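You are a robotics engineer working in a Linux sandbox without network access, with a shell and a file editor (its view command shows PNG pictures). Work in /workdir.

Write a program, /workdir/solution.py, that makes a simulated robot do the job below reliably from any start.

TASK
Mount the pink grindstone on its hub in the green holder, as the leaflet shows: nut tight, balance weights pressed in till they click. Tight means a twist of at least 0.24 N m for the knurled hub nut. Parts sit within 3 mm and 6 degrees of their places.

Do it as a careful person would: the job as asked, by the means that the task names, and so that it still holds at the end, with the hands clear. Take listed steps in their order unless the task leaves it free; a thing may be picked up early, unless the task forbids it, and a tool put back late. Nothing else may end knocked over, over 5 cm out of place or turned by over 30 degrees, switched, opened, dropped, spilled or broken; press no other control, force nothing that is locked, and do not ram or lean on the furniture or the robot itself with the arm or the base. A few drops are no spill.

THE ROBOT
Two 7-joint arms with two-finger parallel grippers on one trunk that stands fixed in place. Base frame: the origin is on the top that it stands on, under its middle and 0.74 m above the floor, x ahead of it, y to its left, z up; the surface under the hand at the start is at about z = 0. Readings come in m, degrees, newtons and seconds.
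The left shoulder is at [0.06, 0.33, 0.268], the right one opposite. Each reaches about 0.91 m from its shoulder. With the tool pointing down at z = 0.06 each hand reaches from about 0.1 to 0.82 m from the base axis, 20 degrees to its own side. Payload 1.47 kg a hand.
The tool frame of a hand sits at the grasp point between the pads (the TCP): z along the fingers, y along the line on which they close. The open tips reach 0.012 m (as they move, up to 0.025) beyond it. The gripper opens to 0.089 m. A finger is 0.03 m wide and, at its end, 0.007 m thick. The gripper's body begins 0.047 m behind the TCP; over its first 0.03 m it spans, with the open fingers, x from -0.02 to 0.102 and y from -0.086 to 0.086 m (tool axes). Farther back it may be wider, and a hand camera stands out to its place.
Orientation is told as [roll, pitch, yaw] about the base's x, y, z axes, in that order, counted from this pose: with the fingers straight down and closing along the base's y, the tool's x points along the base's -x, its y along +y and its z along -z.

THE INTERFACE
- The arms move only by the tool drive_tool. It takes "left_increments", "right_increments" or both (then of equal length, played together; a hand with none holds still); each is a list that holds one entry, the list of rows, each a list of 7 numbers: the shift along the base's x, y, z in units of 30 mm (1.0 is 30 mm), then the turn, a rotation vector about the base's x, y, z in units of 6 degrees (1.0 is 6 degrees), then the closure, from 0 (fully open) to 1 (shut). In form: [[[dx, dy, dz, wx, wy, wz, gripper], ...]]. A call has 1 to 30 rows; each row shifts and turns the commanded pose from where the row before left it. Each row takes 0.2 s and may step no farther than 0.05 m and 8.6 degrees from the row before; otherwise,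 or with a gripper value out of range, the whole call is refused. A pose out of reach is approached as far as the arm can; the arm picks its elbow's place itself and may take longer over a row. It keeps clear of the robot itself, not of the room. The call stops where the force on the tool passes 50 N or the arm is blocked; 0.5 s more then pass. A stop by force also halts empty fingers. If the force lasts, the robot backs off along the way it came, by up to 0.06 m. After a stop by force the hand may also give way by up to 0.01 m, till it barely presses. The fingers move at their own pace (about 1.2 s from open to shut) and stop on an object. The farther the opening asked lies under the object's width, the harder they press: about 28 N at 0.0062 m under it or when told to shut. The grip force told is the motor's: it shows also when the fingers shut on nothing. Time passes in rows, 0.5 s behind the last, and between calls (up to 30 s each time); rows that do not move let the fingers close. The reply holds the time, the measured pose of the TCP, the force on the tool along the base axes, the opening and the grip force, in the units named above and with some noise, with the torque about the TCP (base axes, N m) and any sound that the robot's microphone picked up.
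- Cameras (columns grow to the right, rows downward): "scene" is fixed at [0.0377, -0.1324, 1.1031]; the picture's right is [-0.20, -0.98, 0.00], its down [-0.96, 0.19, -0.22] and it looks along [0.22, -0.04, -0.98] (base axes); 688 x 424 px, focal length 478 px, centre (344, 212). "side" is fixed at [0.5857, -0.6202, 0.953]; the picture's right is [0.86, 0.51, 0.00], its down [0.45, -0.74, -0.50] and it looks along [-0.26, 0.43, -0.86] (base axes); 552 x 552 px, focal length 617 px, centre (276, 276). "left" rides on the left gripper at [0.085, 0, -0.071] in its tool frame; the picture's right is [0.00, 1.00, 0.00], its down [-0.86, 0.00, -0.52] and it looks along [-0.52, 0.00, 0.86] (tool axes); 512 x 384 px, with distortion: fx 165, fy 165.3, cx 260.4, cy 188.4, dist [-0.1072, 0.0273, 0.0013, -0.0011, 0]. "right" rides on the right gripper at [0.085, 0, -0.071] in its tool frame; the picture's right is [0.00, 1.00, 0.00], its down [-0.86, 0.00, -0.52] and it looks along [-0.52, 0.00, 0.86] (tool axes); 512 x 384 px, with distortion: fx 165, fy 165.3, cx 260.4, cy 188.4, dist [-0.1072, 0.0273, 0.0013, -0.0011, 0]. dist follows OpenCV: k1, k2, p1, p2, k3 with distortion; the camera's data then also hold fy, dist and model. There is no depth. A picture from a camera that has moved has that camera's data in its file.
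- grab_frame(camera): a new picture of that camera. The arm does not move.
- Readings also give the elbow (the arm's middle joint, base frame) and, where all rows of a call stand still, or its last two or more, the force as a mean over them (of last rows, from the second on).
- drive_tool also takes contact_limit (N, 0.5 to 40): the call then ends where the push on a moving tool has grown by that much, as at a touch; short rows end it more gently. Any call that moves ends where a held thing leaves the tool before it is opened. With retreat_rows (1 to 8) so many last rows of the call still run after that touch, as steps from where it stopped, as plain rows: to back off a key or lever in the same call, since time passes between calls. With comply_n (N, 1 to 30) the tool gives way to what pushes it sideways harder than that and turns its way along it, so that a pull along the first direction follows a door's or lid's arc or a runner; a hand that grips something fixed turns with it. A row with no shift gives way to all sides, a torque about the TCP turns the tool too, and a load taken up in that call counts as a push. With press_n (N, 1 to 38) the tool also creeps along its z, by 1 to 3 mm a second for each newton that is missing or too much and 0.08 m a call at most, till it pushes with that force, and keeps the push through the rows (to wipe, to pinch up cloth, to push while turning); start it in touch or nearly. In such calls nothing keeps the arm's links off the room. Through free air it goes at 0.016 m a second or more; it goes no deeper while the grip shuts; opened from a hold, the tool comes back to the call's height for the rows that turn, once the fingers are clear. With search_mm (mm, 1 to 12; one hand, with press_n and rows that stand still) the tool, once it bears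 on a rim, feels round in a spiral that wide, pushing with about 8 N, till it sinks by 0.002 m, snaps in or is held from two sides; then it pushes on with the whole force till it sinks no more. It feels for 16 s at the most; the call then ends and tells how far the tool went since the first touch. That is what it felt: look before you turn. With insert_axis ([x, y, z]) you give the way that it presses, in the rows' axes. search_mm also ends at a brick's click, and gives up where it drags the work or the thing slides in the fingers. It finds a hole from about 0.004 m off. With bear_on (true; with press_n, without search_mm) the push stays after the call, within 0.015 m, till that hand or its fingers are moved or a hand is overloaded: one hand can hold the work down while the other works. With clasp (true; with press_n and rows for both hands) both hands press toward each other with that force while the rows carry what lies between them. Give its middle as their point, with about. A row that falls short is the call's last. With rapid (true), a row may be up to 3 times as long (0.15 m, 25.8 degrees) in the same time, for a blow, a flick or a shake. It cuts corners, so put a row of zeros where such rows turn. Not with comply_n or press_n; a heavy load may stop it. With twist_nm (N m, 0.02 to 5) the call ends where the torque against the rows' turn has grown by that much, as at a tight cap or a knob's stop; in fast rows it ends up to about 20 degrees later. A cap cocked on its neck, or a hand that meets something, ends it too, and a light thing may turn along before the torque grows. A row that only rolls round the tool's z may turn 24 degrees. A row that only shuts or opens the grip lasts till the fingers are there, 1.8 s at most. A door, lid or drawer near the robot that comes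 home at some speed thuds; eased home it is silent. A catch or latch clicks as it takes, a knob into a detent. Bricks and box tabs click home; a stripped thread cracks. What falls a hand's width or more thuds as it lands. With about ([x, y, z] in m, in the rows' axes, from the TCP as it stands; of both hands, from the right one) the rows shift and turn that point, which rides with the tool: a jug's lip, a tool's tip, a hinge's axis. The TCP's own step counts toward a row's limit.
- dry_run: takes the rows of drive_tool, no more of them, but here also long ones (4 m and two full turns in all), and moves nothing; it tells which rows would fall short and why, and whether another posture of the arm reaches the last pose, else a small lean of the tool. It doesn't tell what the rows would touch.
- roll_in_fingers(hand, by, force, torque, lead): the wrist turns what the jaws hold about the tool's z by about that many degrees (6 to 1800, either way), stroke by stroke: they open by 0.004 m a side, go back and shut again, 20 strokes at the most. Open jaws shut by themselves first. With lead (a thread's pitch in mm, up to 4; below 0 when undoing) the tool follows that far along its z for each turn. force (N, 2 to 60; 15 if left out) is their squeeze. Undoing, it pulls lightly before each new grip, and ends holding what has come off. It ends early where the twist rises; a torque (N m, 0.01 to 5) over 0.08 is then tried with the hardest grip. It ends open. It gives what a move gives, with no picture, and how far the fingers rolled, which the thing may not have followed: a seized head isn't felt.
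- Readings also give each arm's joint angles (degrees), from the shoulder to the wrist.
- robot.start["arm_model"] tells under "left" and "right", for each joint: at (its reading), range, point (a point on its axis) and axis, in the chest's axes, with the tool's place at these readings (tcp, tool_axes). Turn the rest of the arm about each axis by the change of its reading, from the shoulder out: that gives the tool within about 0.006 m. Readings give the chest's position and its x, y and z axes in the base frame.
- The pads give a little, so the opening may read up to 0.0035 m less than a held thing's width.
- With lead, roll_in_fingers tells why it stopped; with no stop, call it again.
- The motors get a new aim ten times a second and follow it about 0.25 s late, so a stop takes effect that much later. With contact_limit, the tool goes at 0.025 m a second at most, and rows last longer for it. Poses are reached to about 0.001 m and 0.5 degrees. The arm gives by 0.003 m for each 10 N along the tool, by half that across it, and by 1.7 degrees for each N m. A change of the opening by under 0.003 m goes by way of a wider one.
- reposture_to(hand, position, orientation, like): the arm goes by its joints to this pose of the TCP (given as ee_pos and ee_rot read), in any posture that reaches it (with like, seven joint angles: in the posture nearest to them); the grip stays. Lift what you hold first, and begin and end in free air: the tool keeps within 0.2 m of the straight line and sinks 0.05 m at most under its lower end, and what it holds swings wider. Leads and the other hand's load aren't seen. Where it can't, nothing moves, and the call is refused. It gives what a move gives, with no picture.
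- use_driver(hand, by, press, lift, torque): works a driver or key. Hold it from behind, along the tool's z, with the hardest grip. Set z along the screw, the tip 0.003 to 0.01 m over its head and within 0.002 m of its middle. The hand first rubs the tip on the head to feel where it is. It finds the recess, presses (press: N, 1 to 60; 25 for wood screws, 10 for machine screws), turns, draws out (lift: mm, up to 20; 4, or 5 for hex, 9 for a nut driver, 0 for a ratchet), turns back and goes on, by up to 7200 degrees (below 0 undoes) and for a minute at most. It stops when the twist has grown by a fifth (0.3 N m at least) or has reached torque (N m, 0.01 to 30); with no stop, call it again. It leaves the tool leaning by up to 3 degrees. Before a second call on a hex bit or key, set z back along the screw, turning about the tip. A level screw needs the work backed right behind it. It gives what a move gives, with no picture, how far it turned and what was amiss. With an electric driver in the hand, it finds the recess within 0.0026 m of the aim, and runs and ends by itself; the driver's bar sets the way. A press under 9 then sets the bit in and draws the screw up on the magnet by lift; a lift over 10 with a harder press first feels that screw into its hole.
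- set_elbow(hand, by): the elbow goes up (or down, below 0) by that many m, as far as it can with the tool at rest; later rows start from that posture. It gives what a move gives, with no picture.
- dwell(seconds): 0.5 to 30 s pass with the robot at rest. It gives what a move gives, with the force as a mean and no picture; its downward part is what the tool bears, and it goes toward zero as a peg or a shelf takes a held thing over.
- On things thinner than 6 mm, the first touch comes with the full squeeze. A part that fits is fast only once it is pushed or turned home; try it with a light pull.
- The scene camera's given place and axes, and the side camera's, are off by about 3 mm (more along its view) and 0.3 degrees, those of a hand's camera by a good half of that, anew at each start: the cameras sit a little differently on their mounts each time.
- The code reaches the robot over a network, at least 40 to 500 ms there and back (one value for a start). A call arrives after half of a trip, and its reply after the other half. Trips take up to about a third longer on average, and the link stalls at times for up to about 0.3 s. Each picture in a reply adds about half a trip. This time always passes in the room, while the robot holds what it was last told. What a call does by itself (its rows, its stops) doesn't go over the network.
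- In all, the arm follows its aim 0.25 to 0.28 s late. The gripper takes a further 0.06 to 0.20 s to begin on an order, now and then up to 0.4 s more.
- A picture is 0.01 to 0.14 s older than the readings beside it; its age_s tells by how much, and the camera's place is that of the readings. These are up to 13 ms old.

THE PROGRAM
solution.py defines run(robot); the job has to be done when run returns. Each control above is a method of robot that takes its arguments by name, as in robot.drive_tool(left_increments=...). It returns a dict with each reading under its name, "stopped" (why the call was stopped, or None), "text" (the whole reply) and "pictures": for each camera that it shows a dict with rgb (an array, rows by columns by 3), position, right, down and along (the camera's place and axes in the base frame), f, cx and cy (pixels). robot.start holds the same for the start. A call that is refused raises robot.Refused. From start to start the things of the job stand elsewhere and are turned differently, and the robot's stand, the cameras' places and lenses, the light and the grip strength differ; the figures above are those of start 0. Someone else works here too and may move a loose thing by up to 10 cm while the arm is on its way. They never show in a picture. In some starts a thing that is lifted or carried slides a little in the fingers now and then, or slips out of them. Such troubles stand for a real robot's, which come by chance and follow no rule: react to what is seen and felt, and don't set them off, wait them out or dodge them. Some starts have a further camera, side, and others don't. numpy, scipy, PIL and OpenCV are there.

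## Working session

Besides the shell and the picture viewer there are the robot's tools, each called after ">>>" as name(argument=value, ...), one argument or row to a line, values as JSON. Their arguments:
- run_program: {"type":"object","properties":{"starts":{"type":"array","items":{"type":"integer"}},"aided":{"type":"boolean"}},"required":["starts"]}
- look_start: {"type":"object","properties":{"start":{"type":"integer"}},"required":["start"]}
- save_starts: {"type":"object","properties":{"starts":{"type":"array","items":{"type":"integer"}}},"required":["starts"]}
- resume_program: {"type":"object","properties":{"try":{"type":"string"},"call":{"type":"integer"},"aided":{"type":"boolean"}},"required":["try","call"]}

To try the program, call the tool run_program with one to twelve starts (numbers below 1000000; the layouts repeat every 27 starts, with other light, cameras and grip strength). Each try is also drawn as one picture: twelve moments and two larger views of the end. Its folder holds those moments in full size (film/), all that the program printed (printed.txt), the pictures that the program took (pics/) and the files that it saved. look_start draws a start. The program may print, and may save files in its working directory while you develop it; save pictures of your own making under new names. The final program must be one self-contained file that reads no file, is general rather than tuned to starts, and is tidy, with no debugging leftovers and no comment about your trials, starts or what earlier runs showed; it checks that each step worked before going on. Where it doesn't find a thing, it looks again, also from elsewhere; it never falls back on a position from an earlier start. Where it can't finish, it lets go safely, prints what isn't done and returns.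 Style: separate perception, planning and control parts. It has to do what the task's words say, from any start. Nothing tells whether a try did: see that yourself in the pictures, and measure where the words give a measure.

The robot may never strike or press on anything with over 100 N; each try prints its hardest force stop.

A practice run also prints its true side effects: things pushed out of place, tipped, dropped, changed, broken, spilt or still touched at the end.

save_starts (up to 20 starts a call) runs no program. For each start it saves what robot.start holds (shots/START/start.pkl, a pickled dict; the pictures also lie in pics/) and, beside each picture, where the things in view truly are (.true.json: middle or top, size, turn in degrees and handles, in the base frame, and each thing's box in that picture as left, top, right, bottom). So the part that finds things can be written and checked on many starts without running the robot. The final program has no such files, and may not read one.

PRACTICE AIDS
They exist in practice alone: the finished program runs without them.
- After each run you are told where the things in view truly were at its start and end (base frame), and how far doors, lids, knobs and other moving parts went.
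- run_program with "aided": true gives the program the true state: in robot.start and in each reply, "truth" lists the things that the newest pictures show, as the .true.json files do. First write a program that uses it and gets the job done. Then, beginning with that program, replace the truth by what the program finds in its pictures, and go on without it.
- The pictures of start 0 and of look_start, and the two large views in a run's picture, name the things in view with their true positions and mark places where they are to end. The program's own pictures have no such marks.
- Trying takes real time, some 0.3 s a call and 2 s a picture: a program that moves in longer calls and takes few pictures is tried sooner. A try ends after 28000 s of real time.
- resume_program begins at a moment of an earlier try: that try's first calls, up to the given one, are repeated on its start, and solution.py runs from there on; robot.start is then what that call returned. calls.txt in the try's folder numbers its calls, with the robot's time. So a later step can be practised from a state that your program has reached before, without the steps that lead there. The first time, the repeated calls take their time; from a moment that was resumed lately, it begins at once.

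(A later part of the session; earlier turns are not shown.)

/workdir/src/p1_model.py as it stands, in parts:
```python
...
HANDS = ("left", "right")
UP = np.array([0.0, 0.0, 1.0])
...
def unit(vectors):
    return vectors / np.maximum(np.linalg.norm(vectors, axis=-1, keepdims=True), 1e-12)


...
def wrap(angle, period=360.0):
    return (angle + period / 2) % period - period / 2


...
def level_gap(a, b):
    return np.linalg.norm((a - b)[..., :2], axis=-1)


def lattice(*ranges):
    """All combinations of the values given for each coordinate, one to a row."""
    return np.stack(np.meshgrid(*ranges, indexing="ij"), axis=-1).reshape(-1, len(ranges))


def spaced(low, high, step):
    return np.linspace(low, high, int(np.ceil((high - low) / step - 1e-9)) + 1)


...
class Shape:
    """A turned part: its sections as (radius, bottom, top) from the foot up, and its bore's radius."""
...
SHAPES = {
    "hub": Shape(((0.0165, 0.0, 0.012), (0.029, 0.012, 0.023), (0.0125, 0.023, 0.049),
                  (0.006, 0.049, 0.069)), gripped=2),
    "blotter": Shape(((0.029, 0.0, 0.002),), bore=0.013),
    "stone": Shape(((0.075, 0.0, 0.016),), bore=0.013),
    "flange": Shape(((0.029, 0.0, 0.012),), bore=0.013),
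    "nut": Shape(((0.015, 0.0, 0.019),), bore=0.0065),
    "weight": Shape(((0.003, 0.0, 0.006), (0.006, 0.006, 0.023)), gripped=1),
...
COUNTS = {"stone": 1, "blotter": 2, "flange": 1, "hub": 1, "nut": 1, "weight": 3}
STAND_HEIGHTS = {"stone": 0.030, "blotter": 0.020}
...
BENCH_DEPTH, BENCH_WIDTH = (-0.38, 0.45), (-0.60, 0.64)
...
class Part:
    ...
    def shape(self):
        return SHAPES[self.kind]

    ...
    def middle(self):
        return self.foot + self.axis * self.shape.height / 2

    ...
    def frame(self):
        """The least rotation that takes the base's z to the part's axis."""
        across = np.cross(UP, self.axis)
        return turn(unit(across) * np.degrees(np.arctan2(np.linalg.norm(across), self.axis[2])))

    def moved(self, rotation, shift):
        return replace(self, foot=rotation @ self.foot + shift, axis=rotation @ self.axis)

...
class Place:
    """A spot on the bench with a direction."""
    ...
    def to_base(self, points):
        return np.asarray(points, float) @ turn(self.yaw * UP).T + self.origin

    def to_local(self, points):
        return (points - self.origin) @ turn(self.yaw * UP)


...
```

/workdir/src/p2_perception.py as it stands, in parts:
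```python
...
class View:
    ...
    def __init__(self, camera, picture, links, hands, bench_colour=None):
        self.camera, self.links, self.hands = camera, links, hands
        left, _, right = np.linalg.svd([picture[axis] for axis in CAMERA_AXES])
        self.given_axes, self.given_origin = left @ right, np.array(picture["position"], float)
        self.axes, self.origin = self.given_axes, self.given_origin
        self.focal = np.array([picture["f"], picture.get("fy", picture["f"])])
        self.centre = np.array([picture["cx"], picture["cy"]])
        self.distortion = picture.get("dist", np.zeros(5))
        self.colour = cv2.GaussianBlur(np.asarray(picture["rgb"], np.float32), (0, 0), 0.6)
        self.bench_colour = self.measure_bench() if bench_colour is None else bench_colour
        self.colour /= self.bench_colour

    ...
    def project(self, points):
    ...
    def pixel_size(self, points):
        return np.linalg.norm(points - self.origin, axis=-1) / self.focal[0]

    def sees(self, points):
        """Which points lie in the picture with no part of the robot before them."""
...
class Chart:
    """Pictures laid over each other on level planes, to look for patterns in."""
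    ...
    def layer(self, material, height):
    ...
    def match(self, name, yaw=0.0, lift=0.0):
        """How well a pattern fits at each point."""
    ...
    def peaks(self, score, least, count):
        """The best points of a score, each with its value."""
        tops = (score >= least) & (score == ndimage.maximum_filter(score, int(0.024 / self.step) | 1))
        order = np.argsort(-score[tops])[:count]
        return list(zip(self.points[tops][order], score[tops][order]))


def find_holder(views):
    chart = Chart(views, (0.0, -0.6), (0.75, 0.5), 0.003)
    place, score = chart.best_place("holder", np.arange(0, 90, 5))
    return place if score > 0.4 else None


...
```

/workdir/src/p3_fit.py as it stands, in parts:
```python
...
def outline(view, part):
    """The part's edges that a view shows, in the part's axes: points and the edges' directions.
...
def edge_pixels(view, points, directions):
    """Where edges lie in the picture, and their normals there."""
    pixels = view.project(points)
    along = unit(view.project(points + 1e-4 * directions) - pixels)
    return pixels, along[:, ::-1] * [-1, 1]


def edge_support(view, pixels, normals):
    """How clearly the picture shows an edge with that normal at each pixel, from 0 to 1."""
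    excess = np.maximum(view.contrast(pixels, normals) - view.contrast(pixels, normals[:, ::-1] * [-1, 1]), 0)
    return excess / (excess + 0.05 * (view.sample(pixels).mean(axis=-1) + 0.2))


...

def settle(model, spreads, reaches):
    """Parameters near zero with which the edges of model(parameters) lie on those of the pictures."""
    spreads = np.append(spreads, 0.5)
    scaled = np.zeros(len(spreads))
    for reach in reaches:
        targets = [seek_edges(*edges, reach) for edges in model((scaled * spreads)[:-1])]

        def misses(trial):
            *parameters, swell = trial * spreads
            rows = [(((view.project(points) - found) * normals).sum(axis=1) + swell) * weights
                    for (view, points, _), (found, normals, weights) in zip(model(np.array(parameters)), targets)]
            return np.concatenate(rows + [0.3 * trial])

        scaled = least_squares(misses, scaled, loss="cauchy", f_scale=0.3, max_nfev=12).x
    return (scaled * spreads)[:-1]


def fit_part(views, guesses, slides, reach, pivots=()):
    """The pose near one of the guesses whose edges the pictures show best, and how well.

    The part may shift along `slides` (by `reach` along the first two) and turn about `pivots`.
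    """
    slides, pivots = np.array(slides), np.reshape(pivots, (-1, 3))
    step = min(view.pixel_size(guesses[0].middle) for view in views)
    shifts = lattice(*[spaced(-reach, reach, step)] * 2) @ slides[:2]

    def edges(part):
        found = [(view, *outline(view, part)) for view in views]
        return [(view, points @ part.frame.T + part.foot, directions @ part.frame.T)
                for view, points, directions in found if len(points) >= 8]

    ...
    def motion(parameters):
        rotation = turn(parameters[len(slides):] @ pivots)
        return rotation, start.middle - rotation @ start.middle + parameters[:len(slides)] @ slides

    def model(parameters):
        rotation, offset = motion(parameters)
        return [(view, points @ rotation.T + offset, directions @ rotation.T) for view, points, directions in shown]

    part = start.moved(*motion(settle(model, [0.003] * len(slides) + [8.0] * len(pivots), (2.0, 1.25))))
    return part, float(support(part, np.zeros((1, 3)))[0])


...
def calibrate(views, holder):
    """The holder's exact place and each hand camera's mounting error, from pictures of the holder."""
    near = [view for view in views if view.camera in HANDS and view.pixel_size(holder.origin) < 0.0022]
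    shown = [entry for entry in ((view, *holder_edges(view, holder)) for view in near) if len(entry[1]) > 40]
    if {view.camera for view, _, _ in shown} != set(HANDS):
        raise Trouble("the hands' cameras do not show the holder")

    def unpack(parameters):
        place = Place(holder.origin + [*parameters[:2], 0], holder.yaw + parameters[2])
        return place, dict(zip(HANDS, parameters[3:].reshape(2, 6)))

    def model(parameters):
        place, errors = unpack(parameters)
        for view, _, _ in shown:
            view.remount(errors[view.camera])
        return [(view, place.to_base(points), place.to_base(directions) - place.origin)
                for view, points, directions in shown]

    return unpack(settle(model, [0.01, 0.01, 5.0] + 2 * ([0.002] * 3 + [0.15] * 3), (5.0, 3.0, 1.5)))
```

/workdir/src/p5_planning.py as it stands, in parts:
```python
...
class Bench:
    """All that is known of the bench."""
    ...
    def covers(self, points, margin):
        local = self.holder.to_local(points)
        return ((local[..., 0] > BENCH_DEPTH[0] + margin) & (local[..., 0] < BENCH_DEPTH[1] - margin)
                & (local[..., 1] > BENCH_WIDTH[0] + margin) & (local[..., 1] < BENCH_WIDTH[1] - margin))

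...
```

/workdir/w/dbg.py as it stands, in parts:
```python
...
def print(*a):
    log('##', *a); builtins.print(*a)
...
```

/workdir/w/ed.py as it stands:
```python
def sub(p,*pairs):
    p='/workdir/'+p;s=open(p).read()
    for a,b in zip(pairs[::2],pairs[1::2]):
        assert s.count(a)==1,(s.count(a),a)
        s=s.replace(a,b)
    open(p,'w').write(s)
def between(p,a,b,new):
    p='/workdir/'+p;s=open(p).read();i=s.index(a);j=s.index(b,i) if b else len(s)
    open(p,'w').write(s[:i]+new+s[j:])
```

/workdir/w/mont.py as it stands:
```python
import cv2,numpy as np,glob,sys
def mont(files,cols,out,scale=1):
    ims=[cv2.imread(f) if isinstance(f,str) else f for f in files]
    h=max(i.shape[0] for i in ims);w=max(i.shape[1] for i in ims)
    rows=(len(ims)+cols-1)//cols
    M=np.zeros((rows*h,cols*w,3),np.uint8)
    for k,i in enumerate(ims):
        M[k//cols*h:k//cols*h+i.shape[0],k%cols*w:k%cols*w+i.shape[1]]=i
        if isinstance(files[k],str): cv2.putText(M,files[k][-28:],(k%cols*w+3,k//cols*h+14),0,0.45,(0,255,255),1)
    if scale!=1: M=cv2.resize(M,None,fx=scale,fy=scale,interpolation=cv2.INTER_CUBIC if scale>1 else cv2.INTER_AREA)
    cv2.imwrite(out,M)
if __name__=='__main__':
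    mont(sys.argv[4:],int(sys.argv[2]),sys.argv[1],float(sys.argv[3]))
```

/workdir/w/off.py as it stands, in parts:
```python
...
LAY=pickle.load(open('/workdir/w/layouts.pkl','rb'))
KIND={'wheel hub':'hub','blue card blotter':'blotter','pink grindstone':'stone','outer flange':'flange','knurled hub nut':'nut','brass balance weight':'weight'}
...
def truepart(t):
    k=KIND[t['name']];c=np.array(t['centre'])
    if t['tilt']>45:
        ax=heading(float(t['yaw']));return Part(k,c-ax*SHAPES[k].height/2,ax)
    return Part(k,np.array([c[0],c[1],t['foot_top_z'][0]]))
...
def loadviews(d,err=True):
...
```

```bash
cd /workdir/w; python3 - <<'E'
from ed import *
between('src/p3_fit.py','def settle(','def fit_part','''def seek_outline(view, points, directions, reach):
    """As seek_edges, but all the edges shift together, which is surer from afar."""
    pixels, normals = edge_pixels(view, points, directions)
    shifts = lattice(*[spaced(-reach, reach, 0.75)] * 2)
    support = edge_support(view, pixels + shifts[:, None], normals).mean(axis=1)
    return pixels + shifts[support.argmax()], normals, np.full(len(pixels), 0.1)


def settle(model, spreads, stages):
    """Parameters near zero with which the edges of model(parameters) lie on those of the pictures."""
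    spreads = np.append(spreads, 0.5)
    scaled = np.zeros(len(spreads))
    for seek, reach in stages:
        targets = [seek(*edges, reach) for edges in model((scaled * spreads)[:-1])]

        def misses(trial):
            *parameters, swell = trial * spreads
            rows = [(((view.project(points) - found) * normals).sum(axis=1) + swell) * weights
                    for (view, points, _), (found, normals, weights) in zip(model(np.array(parameters)), targets)]
            return np.concatenate(rows + [0.3 * trial * targets[0][2].max()])

        scaled = least_squares(misses, scaled, loss="cauchy", f_scale=0.3, max_nfev=12).x
    return (scaled * spreads)[:-1]


''')
sub('src/p3_fit.py','[8.0] * len(pivots), (2.0, 1.25))))','[8.0] * len(pivots), FINE_STAGES)))',
'def settle(','FINE_STAGES = ((seek_edges, 2.0), (seek_edges, 1.25))\n\n\ndef settle(',
'''    return unpack(settle(model, [0.01, 0.01, 5.0] + 2 * ([0.002] * 3 + [0.15] * 3), (5.0, 3.0, 1.5)))''',
'''    stages = ((seek_outline, 10.0), (seek_edges, 3.0), (seek_outline, 4.0)) + FINE_STAGES
    parameters = settle(model, [0.01, 0.01, 5.0] + 2 * ([0.002, 0.002, 0.003] + [0.2] * 3), stages)
    support = [edge_support(edges[0], *edge_pixels(*edges)).mean() for edges in model(parameters)]
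    return *unpack(parameters), support''')
E
cat > cal.py <<'E'
from off import *
import os
for d in sorted(glob.glob('../runs/01[23]_*')):
    if not os.path.exists(d+'/calib.pkl'): continue
    V,E=loadviews(d,False);s=int(d.split('start')[1])%27
    t0=time.time()
    h=find_holder([v for v in V if v.tag in('','run')]); h.yaw=LAY[s]['yaw']+wrap(h.yaw-LAY[s]['yaw'],90)
    p,err,sup=calibrate([v for v in V if v.tag=='calib'],h)
    t1=time.time()-t0
    dev=0
    for k in range(3):
        g=Place(p.origin+np.r_[np.random.randn(2)*0.003,0],p.yaw+np.random.uniform(-3,3));p2,e2,_=calibrate([v for v in V if v.tag=='calib'],g)
        dev=max(dev,np.abs(p2.origin-p.origin).max()*1000,*[np.abs(e2[h]-err[h])[:3].max()*1000 for h in HANDS])
    K=[1000]*3+[1]*3
    print(d[-11:],((h.origin-p.origin)[:2]*1000).round(1),((p.origin[:2]-LAY[s]['H'])*1000).round(1),round(p.yaw,2),(err['left']*K).round(1),(err['right']*K).round(1),np.round([min(sup),max(sup)],2),'dev %.2f'%dev,round(t1,1))
    E['holder']=(p.origin,p.yaw);E['errors']=err;pickle.dump(E,open(d+'/calib.pkl','wb'))
E
python3 cal.py
```

```text
012_start27 [ 1.5 -0.6] [-1.5 -2.4] 0.01 [ 2.  -2.6  1.4 -0.1 -0.1  0. ] [-1.4  0.1 -2.1 -0.2 -0.   0.1] [0.71 0.79] dev 0.03 0.6
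012_start28 [-3.5  1.5] [-3.5  4.5] 0.15 [ 0.7  0.8  2.2 -0.2  0.  -0.2] [-1.5  2.6  0.7  0.1  0.1 -0.2] [0.71 0.8 ] dev 0.03 0.6
012_start31 [-4.4  1.5] [5.5 4.4] 0.05 [ 0.3 -1.5  1.3 -0.   0.1 -0.2] [-0.8 -1.8  5.  -0.1  0.2 -0.1] [0.71 0.8 ] dev 0.01 0.6
012_start33 [1.6 1.5] [-5.1 -5. ] 0.04 [ 2.3  2.9  1.4 -0.1  0.1 -0. ] [-1.3 -3.4  1.  -0.2  0.  -0.1] [0.72 0.79] dev 0.02 0.6
012_start35 [-1.5 -1.5] [ 6. -0.] 0.03 [ 2.5 -0.3  1.7 -0.   0.  -0.2] [-0.1 -2.6 -0.7 -0.   0.3 -0.2] [0.69 0.79] dev 0.02 0.6
012_start46 [ 0.2 -2.3] [-0.4  7. ] 45.22 [-1.3 -2.5  1.2 -0.3  0.4 -0.2] [-3.1 -0.2  1.8 -0.2  0.5 -0.2] [0.72 0.8 ] dev 0.03 0.6
012_start49 [-1.6 -0.5] [-3.4 -3.5] 0.15 [ 0.5 -0.   0.2 -0.1  0.3  0. ] [ 0.1  0.   1.3 -0.1  0.3 -0.2] [0.71 0.81] dev 0.02 0.6
012_start51 [ 0.5 -4.6] [-0.5  2.1] 0.08 [ 0.3 -1.5  0.6 -0.1  0.3 -0.1] [ 1.2 -1.7  1.4  0.1 -0.   0. ] [0.69 0.8 ] dev 0.01 0.6
013_start36 [ 1.4 -2.2] [-3.4 -0.8] 45.12 [-0.5 -0.4  0.1 -0.4  0.3  0.1] [-1.1 -2.4 -3.9 -0.3  0.2 -0.2] [0.71 0.8 ] dev 0.02 0.6
013_start39 [ 1.4 -2.2] [-1.9  6.2] 45.09 [ 1.2 -0.5  2.4 -0.1  0.3 -0. ] [-2.1 -0.4  1.9 -0.1  0.1 -0.1] [0.71 0.79] dev 0.03 0.6
013_start43 [-2.5  0.5] [-1.  -1.5] -0.0 [-0.  -1.  -0.5  0.3  0.2  0.1] [ 1.  -0.5 -0.6 -0.1 -0.1  0. ] [0.7  0.78] dev 0.01 0.6
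013_start53 [ 1.4 -2.3] [-2.9 -0.7] 45.16 [ 1.5 -2.  -0.8 -0.2  0.2 -0.1] [-2.  -0.2  2.9 -0.2  0.2 -0.1] [0.71 0.8 ] dev 0.03 0.6
```

```bash
cd /workdir/w; python3 - <<'E'
from ed import *
sub('src/p2_perception.py','np.array([picture["cx"], picture["cy"]])','np.array([picture["cx"], picture["cy"]]) - 0.5')
E
python3 cal.py
cat >> off.py <<'E'
import os
RUNS=[d for d in sorted(glob.glob('/workdir/runs/01[23]_*')) if os.path.exists(d+'/calib.pkl')]
def trueparts(V):
    P=[]
    for v in V:
        for t in v.truth or []:
            if t['name'] in KIND and all(level_gap(p.middle,np.array(t['centre']))>0.005 or p.kind!=KIND[t['name']] for p in P): P.append(truepart(t))
    return P
def crop(v,c,half=0.04,size=200,parts=(),pts=None):
    px=v.project(c[None])[0];r=half/v.pixel_size(c);k=size/(2*r)
    M=np.array([[k,0,size/2-k*px[0]],[0,k,size/2-k*px[1]]])
    im=cv2.warpAffine(np.clip(v.rgb[...,::-1]*(130/v.bench_colour.mean()),0,255).astype(np.uint8),M,(size,size),flags=cv2.INTER_CUBIC)
    L=[outline(v,p)[0]@p.frame.T+p.foot for p in parts]+([] if pts is None else [pts])
    for P,col in zip(L,((0,255,0),(0,0,255),(255,255,0))*5):
        for q in v.project(P)@M[:,:2].T+M[:,2]:
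            if 0<=q[0]<size-1 and 0<=q[1]<size-1: im[int(q[1]+.5),int(q[0]+.5)]=col
    return im
def label(im,t):
    for i,l in enumerate(t.split('\n')): cv2.putText(im,l,(2,11+12*i),0,0.38,(0,255,255),1)
    return im
E
cat > t.py <<'E'
from off import *
res={};ims=[]
for d in RUNS:
    V,E=loadviews(d);T=trueparts(V)
    for a,b in zip(V,V[1:]):
        if a.tag.startswith('hover') and b.tag.startswith('near'):
            k=a.tag.split()[1];pos,R,_=b.hands[HANDS.index(b.camera)]
            t=min([p for p in T if p.kind==k],key=lambda p:np.linalg.norm(p.middle-pos-R[:,2]*0.05))
            g=t.moved(np.eye(3),np.r_[np.random.uniform(-.003,.003,2),0]);t0=time.time()
            p1,s1=fit_part([a],[g],np.eye(3)[:2],0.006);p2,s2=fit_part([b],[g],np.eye(3)[:2],0.006)
            res.setdefault(k,[]).append([*((p1.foot-t.foot)[:2]*1000),*((p2.foot-t.foot)[:2]*1000),level_gap(p1.foot,p2.foot)*1000,s1,s2,time.time()-t0])
            e=max(level_gap(p2.foot,t.foot),level_gap(p1.foot,t.foot))*1000
            ims.append((e,[label(crop(v,t.middle,t.shape.radius+0.02,200,[p]),f'{d[-2:]} {v.id} e{level_gap(p.foot,t.foot)*1000:.1f} s{s:.2f}') for v,p,s in((a,p1,s1),(b,p2,s2))]))
for k,r in res.items():
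    r=np.array(r);print(k,len(r),'mean',r.mean(0),'\n   sd',r.std(0),'\n   max',np.abs(r).max(0),'min s',r[:,5:7].min(0))
ims.sort(key=lambda x:-x[0]);mont(sum([x[1] for x in ims[:12]],[]),8,'a.png')
E
python3 t.py
```

```text
012_start27 [ 1.5 -0.6] [-1.5 -2.4] -0.01 [ 1.9 -2.8  1.6  0.  -0.3  0. ] [-1.5 -0.1 -2.  -0.1 -0.2  0.1] [0.7  0.79] dev 0.02 0.6
012_start28 [-0.5  1.5] [-3.5  4.5] 0.12 [ 0.6  0.6  2.4 -0.1 -0.1 -0.2] [-1.6  2.4  0.9  0.2 -0.1 -0.2] [0.71 0.8 ] dev 0.02 0.6
012_start31 [-4.4  1.5] [5.5 4.4] 0.02 [ 0.2 -1.7  1.4  0.1 -0.1 -0.2] [-0.9 -2.   5.1 -0.   0.  -0.1] [0.71 0.8 ] dev 0.01 0.7
012_start33 [1.6 1.5] [-5.1 -5. ] 0.02 [ 2.1  2.7  1.6 -0.1 -0.1 -0. ] [-1.4 -3.5  1.1 -0.1 -0.1 -0.1] [0.72 0.79] dev 0.02 0.6
012_start35 [ 1.5 -1.4] [ 6.  -0.1] 0.0 [ 2.4 -0.6  1.9  0.1 -0.1 -0.2] [-0.2 -2.8 -0.5  0.1  0.2 -0.1] [0.69 0.79] dev 0.04 0.6
012_start46 [0.2 0.7] [-0.4  7. ] 45.18 [-1.3 -2.7  1.4 -0.1  0.3 -0.2] [-3.2 -0.4  2.  -0.1  0.4 -0.1] [0.72 0.8 ] dev 0.02 0.6
012_start49 [-1.6 -0.5] [-3.4 -3.5] 0.12 [ 0.4 -0.2  0.4  0.   0.2  0. ] [-0.  -0.2  1.5  0.   0.2 -0.1] [0.71 0.8 ] dev 0.01 0.6
012_start51 [ 0.5 -1.6] [-0.5  2.1] 0.05 [ 0.2 -1.7  0.8 -0.   0.2 -0.1] [ 1.1 -1.9  1.6  0.2 -0.2  0. ] [0.68 0.8 ] dev 0.02 0.6
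013_start36 [ 1.4 -2.2] [-3.4 -0.8] 45.09 [-0.6 -0.6  0.3 -0.3  0.2  0.1] [-1.2 -2.5 -3.7 -0.1  0.1 -0.2] [0.71 0.8 ] dev 0.01 0.6
013_start39 [ 1.4 -2.2] [-1.9  6.2] 45.06 [ 1.1 -0.6  2.6  0.   0.1 -0. ] [-2.2 -0.6  2.1  0.1  0.  -0.1] [0.71 0.78] dev 0.01 0.6
013_start43 [0.5 0.5] [-1.  -1.5] -0.04 [-0.1 -1.2 -0.4  0.4  0.   0.1] [ 0.9 -0.7 -0.4  0.  -0.2  0. ] [0.7  0.78] dev 0.02 0.6
013_start53 [1.4 0.7] [-2.9 -0.7] 45.13 [ 1.4 -2.2 -0.7 -0.1  0.  -0.1] [-2.  -0.3  3.  -0.1  0.1 -0.1] [0.71 0.8 ] dev 0.01 0.6
hub 11 mean [-0.046  0.319  0.048  0.201  0.428  0.566  0.552  0.032] 
   sd [0.413 0.534 0.341 0.541 0.283 0.082 0.058 0.002] 
   max [0.818 1.505 0.768 0.96  1.013 0.703 0.631 0.037] min s [0.434 0.455]
blotter 16 mean [0.002 0.214 0.094 0.28  0.277 0.869 0.854 0.024] 
   sd [0.543 0.339 0.572 0.409 0.112 0.009 0.011 0.001] 
   max [1.364 0.846 1.172 1.111 0.476 0.89  0.877 0.026] min s [0.855 0.838]
flange 8 mean [ 0.122 -0.108  0.105  0.016  0.275  0.739  0.663  0.022] 
   sd [0.294 0.514 0.297 0.605 0.06  0.056 0.041 0.001] 
   max [0.729 0.929 0.698 0.975 0.35  0.801 0.742 0.023] min s [0.651 0.606]
nut 8 mean [-0.072 -0.043 -0.183 -0.044  0.518  0.65   0.554  0.023] 
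   sd [0.579 0.956 0.83  0.808 0.201 0.103 0.055 0.002] 
   max [0.856 1.873 1.579 1.475 0.867 0.832 0.603 0.026] min s [0.55 0.44]
weight 22 mean [0.326 0.239 0.228 0.329 0.414 0.773 0.754 0.019] 
   sd [1.361 0.898 1.158 1.341 0.499 0.104 0.108 0.001] 
   max [6.434 4.062 5.215 6.343 2.586 0.838 0.817 0.022] min s [0.323 0.276]
```

View /workdir/w/a.png

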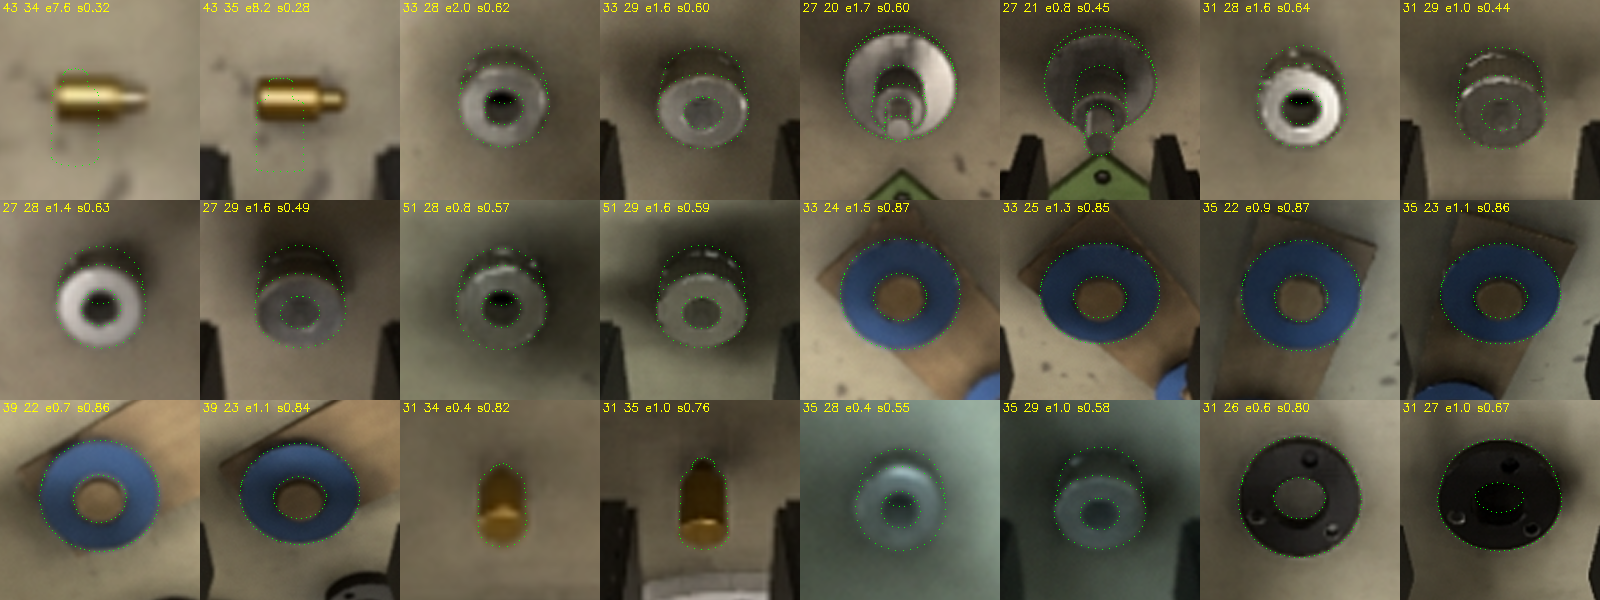

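```bash
cd /workdir/w; cat > t.py <<'E'
from off import *
c=[]
for d in RUNS:
    V,E=loadviews(d);T=trueparts(V);n=[p for p in T if p.kind=='nut'][0]
    for v in V:
        if v.camera in HANDS and v.sees(n.middle[None])[0]: c.append((v.pixel_size(n.middle),unit(v.origin-n.middle)[2],d[-2:],v,n))
    print([t for v in V[:1] for t in v.truth if 'nut' in t['name'] or t.get('tilt',0)>45 and 'weight' in t['name']]) if d[-2:] in('43',) else 0
a=sorted([x for x in c if x[1]<0.72],key=lambda x:x[0])[:5]+sorted(c,key=lambda x:x[0])[:5]
mont([label(crop(v,n.middle,0.028,320,[n]),f'{d} {v.id} {e:.2f}') for _,e,d,v,n in a],5,'a.png')
E
python3 t.py; ls ../runs/008_start10 ../runs/009_start10 ../runs/010_start10 | grep png
```

```text
[{'name': 'knurled hub nut', 'centre': [0.222, -0.241, 0.01], 'size': [0.03, 0.03, 0.019], 'yaw': 68.0, 'tilt': 0, 'foot_top_z': [0.0, 0.019]}, {'name': 'brass balance weight', 'centre': [0.364, -0.119, 0.006], 'size': [0.012, 0.012, 0.023], 'yaw': 90.0, 'tilt': 90, 'foot_top_z': [-0.002, 0.014]}]
blotin_left.png
film.png
flheld_left.png
flin_left.png
nutdone_right.png
nutheld_right.png
nutover_right.png
film.png
top180_right.png
top270_right.png
wdone0_right.png
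wdone1_right.png
wheld0_right.png
wheld1_right.png
wover0_right.png
wover1_right.png
wpre0_right.png
wpre1_right.png
film.png
```

View /workdir/w/a.png

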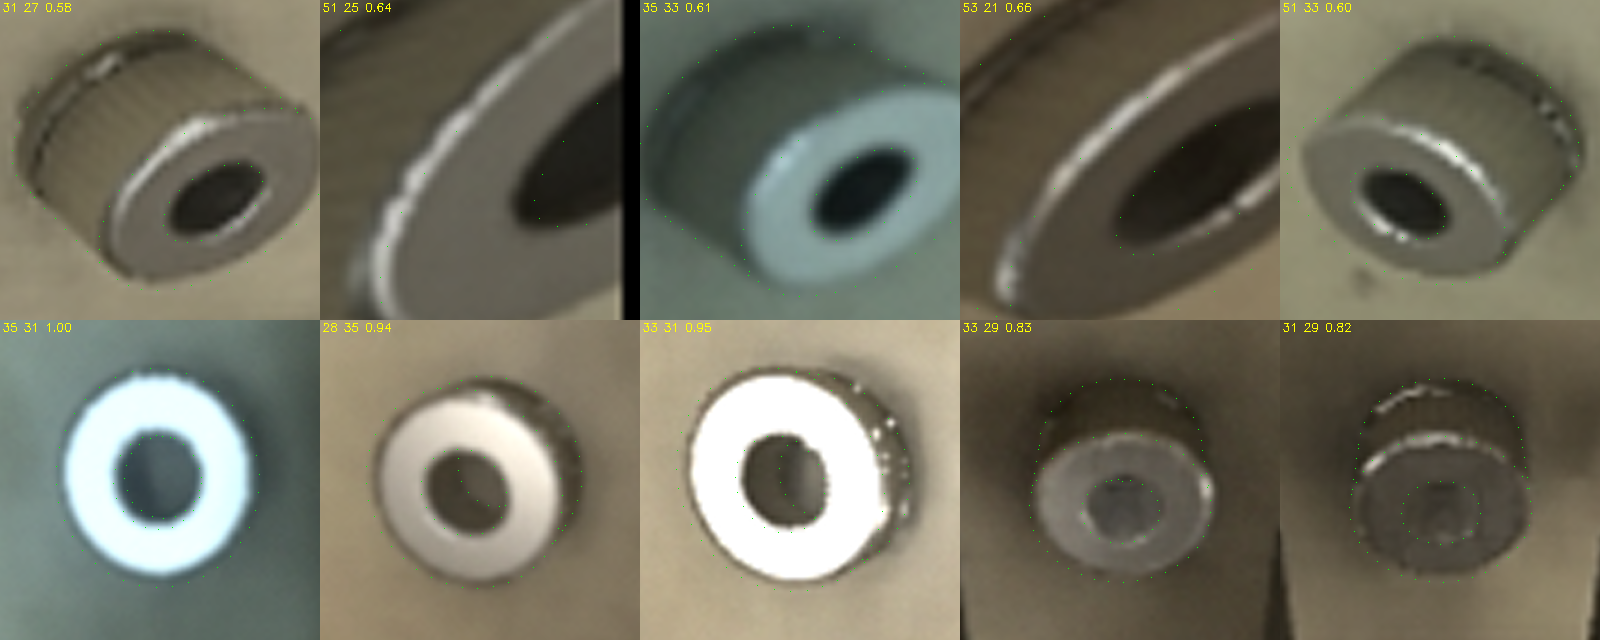

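```bash
cd /workdir/w; sed -i "s/ax=heading(float(t\['yaw'\]))/ax=heading(float(t['yaw'])-90)/" off.py; cat > t.py <<'E'
from off import *
c=[]
for d in RUNS:
    V,E=loadviews(d);T=trueparts(V);n=[p for p in T if p.kind=='nut'][0]
    for v in V:
        if v.camera in HANDS and v.sees(n.middle[None])[0] and v.pixel_size(n.middle)<0.0015 and unit(v.origin-n.middle)[2]>0.7: c.append((v,n))
print(len(c))
for sec in [((0.015,0,0.019),),((0.0145,0,0.019),),((0.014,0,0.019),),((0.0145,0,0.0185),),((0.014,0,0.0185),),((0.0136,0,0.019),),((0.015,0,0.003),(0.014,0.003,0.019)),((0.015,0,0.003),(0.014,0.003,0.0185))]:
  for bore in (0.0065,0.007):
    SHAPES['nut']=Shape(sec,bore=bore);r=[]
    for v,n in c:
        p,s=fit_part([v],[n],np.eye(3)[:2],0.005);e=(p.foot-n.foot)*1000;u=unit((n.foot-v.origin)*[1,1,0])
        r.append([e@u,e@np.cross(UP,u),s])
    r=np.array(r);print(sec,bore,r.mean(0),r.std(0),np.abs(r).max(0))
E
python3 t.py
```

```text
56
((0.015, 0, 0.019),) 0.0065 [-0.693  0.097  0.629] [0.694 0.44  0.072] [2.04  1.219 0.831]
((0.015, 0, 0.019),) 0.007 [-0.693  0.121  0.603] [0.809 0.446 0.071] [2.345 1.169 0.835]
((0.0145, 0, 0.019),) 0.0065 [-0.81   0.091  0.644] [0.594 0.43  0.081] [1.94  1.186 0.857]
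((0.0145, 0, 0.019),) 0.007 [-0.883  0.162  0.613] [0.592 0.502 0.08 ] [2.174 1.377 0.859]
((0.014, 0, 0.019),) 0.0065 [-0.852  0.111  0.625] [0.496 0.424 0.098] [2.059 1.118 0.871]
((0.014, 0, 0.019),) 0.007 [-0.89   0.145  0.601] [0.566 0.459 0.099] [2.383 1.194 0.871]
((0.0145, 0, 0.0185),) 0.0065 [-0.553  0.109  0.643] [0.545 0.436 0.084] [1.572 1.15  0.862]
((0.0145, 0, 0.0185),) 0.007 [-0.672  0.139  0.615] [0.576 0.494 0.081] [1.932 1.179 0.861]
((0.014, 0, 0.0185),) 0.0065 [-0.556  0.115  0.618] [0.463 0.412 0.104] [1.621 1.106 0.871]
((0.014, 0, 0.0185),) 0.007 [-0.591  0.171  0.596] [0.532 0.466 0.104] [1.998 1.169 0.871]
((0.0136, 0, 0.019),) 0.0065 [-0.873  0.161  0.598] [0.481 0.449 0.113] [2.2   1.155 0.869]
((0.0136, 0, 0.019),) 0.007 [-0.882  0.199  0.58 ] [0.534 0.443 0.116] [2.571 1.16  0.87 ]
((0.015, 0, 0.003), (0.014, 0.003, 0.019)) 0.0065 [-0.719  0.109  0.578] [0.769 0.429 0.114] [2.098 1.312 0.866]
((0.015, 0, 0.003), (0.014, 0.003, 0.019)) 0.007 [-0.664  0.153  0.566] [1.226 0.439 0.112] [5.349 1.279 0.861]
((0.015, 0, 0.003), (0.014, 0.003, 0.0185)) 0.0065 [-0.382  0.099  0.568] [0.695 0.423 0.117] [2.288 1.301 0.869]
((0.015, 0, 0.003), (0.014, 0.003, 0.0185)) 0.007 [-0.35   0.158  0.554] [1.114 0.436 0.118] [5.268 1.217 0.863]
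```

```bash
cd /workdir/w; sed -i 's/^for sec in .*/for sec in [((0.0143,0,0.018),),((0.0143,0,0.0175),),((0.0145,0,0.018),),((0.0145,0,0.0175),)]:/; s/(0.0065,0.007)/(0.0062,0.0065)/' t.py; python3 t.py
python3 - <<'E'
from ed import *
sub('src/p1_model.py','Shape(((0.015, 0.0, 0.019),), bore=0.0065)','Shape(((0.0145, 0.0, 0.018),), bore=0.0063)')
E
cat > det.py <<'E'
from off import *
import collections
R=collections.defaultdict(list);ims=[]
for d in RUNS:
    V,E=loadviews(d);T=trueparts(V);W=[v for v in V if not v.tag.startswith(('hover','near'))]
    b=Bench(Place(*E['holder']),Place(*E['leaflet']));t0=time.time()
    c=b.holder.to_base(lattice(BENCH_DEPTH,BENCH_WIDTH,[0]));ch=Chart(W,c.min(0),c.max(0),0.002)
    allowed=b.covers(ch.points,0.03);l=b.leaflet.to_local(ch.points);allowed&=~((l[...,0]>-0.005)&(np.abs(l[...,1])<0.23))
    out=[]
    for k in COUNTS:
        sc=np.where(allowed,ch.match(k,lift=STAND_HEIGHTS.get(k,0.)),-1)
        pk=ch.peaks(sc,0.05,12);tr=[p for p in T if p.kind==k]
        good=[(round(float(s),2),round(float(min(level_gap(p,t.middle) for t in tr)*1000))) for p,s in pk if min(level_gap(p,t.middle) for t in tr)<0.01]
        bad=[(round(float(s),2),(lambda t:t.kind[:2] if level_gap(t.middle,p)<t.shape.radius+0.02 else tuple((p[:2]*100).round().astype(int).tolist()))(min(T,key=lambda t:level_gap(t.middle,p)))) for p,s in pk if min(level_gap(p,t.middle) for t in tr)>=0.01][:2]
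        R[k].append((d[-2:],good,bad))
    print(d[-2:],time.time()-t0)
    if d[-2:] in ('27','39'):
        ims+=[np.dstack([ch.layer(*a) for a in L])*255 for L in ((('grey',0.023),('dark',0.012),('brass',0.011)),(('blue',0.022),('wood',0.014),('black',0.05)))]
for k in R:
    print(k)
    for r in R[k]: print('  ',*r)
mont([i.astype(np.uint8) for i in ims],2,'a.png',0.8)
E
python3 det.py
```

```text
56
((0.0143, 0, 0.018),) 0.0062 [-0.284  0.105  0.638] [0.438 0.41  0.092] [1.239 1.088 0.866]
((0.0143, 0, 0.018),) 0.0065 [-0.301  0.136  0.631] [0.483 0.417 0.094] [1.464 1.124 0.871]
((0.0143, 0, 0.0175),) 0.0062 [0.035 0.093 0.627] [0.495 0.428 0.097] [1.78  1.086 0.869]
((0.0143, 0, 0.0175),) 0.0065 [0.043 0.111 0.621] [0.528 0.428 0.1  ] [1.824 1.119 0.873]
((0.0145, 0, 0.018),) 0.0062 [-0.295  0.048  0.646] [0.484 0.434 0.083] [1.472 1.118 0.862]
((0.0145, 0, 0.018),) 0.0065 [-0.273  0.051  0.64 ] [0.537 0.448 0.086] [1.395 1.129 0.866]
((0.0145, 0, 0.0175),) 0.0062 [0.001 0.056 0.638] [0.564 0.449 0.087] [1.842 1.105 0.865]
((0.0145, 0, 0.0175),) 0.0065 [0.017 0.055 0.633] [0.595 0.453 0.091] [1.838 1.119 0.87 ]
27 2.9227914810180664
28 3.0827903747558594
31 2.80157470703125
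33 2.895869493484497
35 2.7739853858947754
46 5.827401638031006
49 2.758427619934082
51 2.6542160511016846
36 5.964598655700684
39 6.404399394989014
43 3.0329079627990723
53 6.095574617385864
stone
   27 [(0.9, 0)] [(0.13, 'st'), (0.12, 'st')]
   28 [(0.91, 2)] [(0.14, (44, -21)), (0.13, 'st')]
   31 [(0.89, 2)] [(0.12, 'st'), (0.12, 'st')]
   33 [(0.9, 1)] [(0.14, 'st'), (0.12, 'st')]
   35 [(0.88, 0)] [(0.16, (52, -18)), (0.15, (53, -12))]
   46 [(0.9, 4)] [(0.13, (54, -14)), (0.13, 'st')]
   49 [(0.89, 2)] [(0.18, (69, -59)), (0.13, (36, -28))]
   51 [(0.87, 1)] [(0.12, 'st'), (0.12, 'st')]
   36 [(0.87, 2)] [(0.27, (84, -11)), (0.13, 'st')]
   39 [(0.91, 0)] [(0.16, (55, -9)), (0.13, 'st')]
   43 [(0.9, 4)] [(0.13, 'st'), (0.13, (27, -30))]
   53 [(0.9, 2)] [(0.14, (57, -8)), (0.13, (53, -4))]
blotter
   27 [(0.67, 1), (0.6, 1)] [(0.11, 'bl'), (0.11, 'bl')]
   28 [(0.86, 0), (0.84, 1)] [(0.12, 'bl'), (0.12, 'bl')]
   31 [(0.87, 4), (0.86, 4)] [(0.12, 'bl'), (0.12, 'bl')]
   33 [(0.91, 2), (0.91, 2)] [(0.13, 'bl'), (0.12, 'bl')]
   35 [(0.77, 3), (0.76, 1)] [(0.12, 'bl'), (0.11, 'bl')]
   46 [(0.83, 3), (0.83, 2)] [(0.13, 'bl'), (0.13, 'bl')]
   49 [(0.88, 4), (0.87, 3)] [(0.12, 'bl'), (0.12, 'bl')]
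   51 [(0.81, 2), (0.8, 2)] [(0.13, 'bl'), (0.13, 'bl')]
   36 [(0.89, 1), (0.85, 1)] [(0.12, 'bl'), (0.12, 'bl')]
   39 [(0.91, 1), (0.89, 0)] [(0.13, 'bl'), (0.13, 'bl')]
   43 [(0.86, 0), (0.83, 0)] [(0.12, 'bl'), (0.12, (22, 0))]
   53 [(0.86, 2), (0.85, 2)] [(0.13, 'bl'), (0.12, 'bl')]
flange
   27 [(0.8, 0)] [(0.36, (66, -65)), (0.33, 'bl')]
   28 [(0.84, 2)] [(0.32, (60, -41)), (0.31, (63, -41))]
   31 [(0.89, 2)] [(0.27, (71, -38)), (0.25, 'bl')]
   33 [(0.86, 1)] [(0.24, (73, -40)), (0.22, 'bl')]
   35 [(0.92, 2)] [(0.36, 'bl'), (0.35, 'bl')]
   46 [(0.96, 2)] [(0.46, 'bl'), (0.43, 'bl')]
   49 [(0.93, 2)] [(0.37, 'hu'), (0.34, (72, -70))]
   51 [(0.79, 2)] [(0.35, 'bl'), (0.33, 'bl')]
   36 [(0.98, 2)] [(0.44, 'bl'), (0.34, (86, -11))]
   39 [(0.85, 2)] [(0.31, 'bl'), (0.29, 'bl')]
   43 [(0.95, 1)] [(0.49, (-2, -37)), (0.46, 'hu')]
   53 [(0.77, 0)] [(0.39, 'bl'), (0.36, 'bl')]
hub
   27 [(0.65, 1)] [(0.59, (7, -61)), (0.53, 'fl')]
   28 [(0.83, 4)] [(0.48, (-2, 32)), (0.46, 'fl')]
   31 [(0.75, 2)] [(0.46, (-2, -33)), (0.43, 'fl')]
   33 [(0.55, 2)] [(0.58, (-2, 37)), (0.45, (-2, 35))]
   35 [(0.54, 1)] [(0.52, 'fl'), (0.43, (-2, 32))]
   46 [(0.69, 1)] [(0.46, (-2, 33)), (0.45, 'fl')]
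   49 [(0.81, 6)] [(0.52, (-2, 33)), (0.52, (-1, -37))]
   51 [(0.47, 1)] [(0.5, (7, -64)), (0.44, (-1, -33))]
   36 [(0.51, 2)] [(0.51, (1, -26)), (0.39, (86, -13))]
   39 [(0.7, 2)] [(0.4, 'fl'), (0.37, (-1, 32))]
   43 [(0.62, 2)] [(0.51, (-5, 41)), (0.5, (0, -38))]
   53 [(0.72, 2)] [(0.7, (-15, 3)), (0.46, 'fl')]
nut
   27 [(0.59, 4)] [(0.49, (-2, 34)), (0.37, (-1, -34))]
   28 [(0.62, 2)] [(0.46, (-1, -32)), (0.4, (-2, -56))]
   31 [(0.65, 1)] [(0.46, (-2, 33)), (0.35, (-1, -33))]
   33 [(0.71, 1)] [(0.52, (-1, 33)), (0.28, (-1, 36))]
   35 [(0.65, 1)] [(0.43, (-1, 33)), (0.38, (11, 28))]
   46 [(0.52, 5)] [(0.52, (-2, 33)), (0.5, (-1, -33))]
   49 [(0.53, 1)] [(0.59, (10, -62)), (0.29, (-2, 4))]
   51 [(0.58, 2)] [(0.5, (-2, 33)), (0.49, (-2, -33))]
   36 [(0.43, 1)] [(0.25, (12, 29)), (0.25, (9, -27))]
   39 [(0.63, 3)] [(0.55, (-1, 32)), (0.31, (8, 27))]
   43 [(0.65, 3)] [(0.67, (-2, 33)), (0.42, (-4, 41))]
   53 [(0.65, 2)] [(0.6, (-2, 32)), (0.38, (3, 27))]
weight
   27 [(0.77, 4), (0.73, 1), (0.7, 1)] [(0.1, (25, -37)), (0.08, (25, -41))]
   28 [(0.84, 2), (0.8, 1), (0.79, 1)] [(0.21, (-11, -2)), (0.13, (65, -33))]
   31 [(0.75, 2), (0.67, 2), (0.51, 1)] [(0.11, (25, -35)), (0.08, (25, -31))]
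   33 [(0.8, 0), (0.79, 2), (0.64, 1)] [(0.11, (26, -24)), (0.1, (26, -35))]
   35 [(0.79, 1), (0.74, 1), (0.73, 0)] [(0.1, 'st'), (0.07, (25, -35))]
   46 [(0.73, 1), (0.73, 3), (0.66, 1)] [(0.11, (43, -42)), (0.11, (40, -39))]
   49 [(0.83, 2), (0.77, 1), (0.59, 1)] [(0.15, (25, -37)), (0.15, (25, -45))]
   51 [(0.84, 1), (0.79, 1), (0.54, 3)] [(0.11, (21, -35)), (0.09, 'st')]
   36 [(0.89, 1), (0.88, 2), (0.77, 2)] [(0.18, (50, -42)), (0.16, (47, -39))]
   39 [(0.91, 0), (0.9, 1), (0.86, 0)] [(0.16, (50, -42)), (0.09, 'st')]
   43 [(0.92, 1), (0.77, 0), (0.57, 3)] [(0.17, (59, -25)), (0.12, (20, -32))]
   53 [(0.88, 1), (0.75, 2)] [(0.4, 'we'), (0.12, (46, -46))]
```

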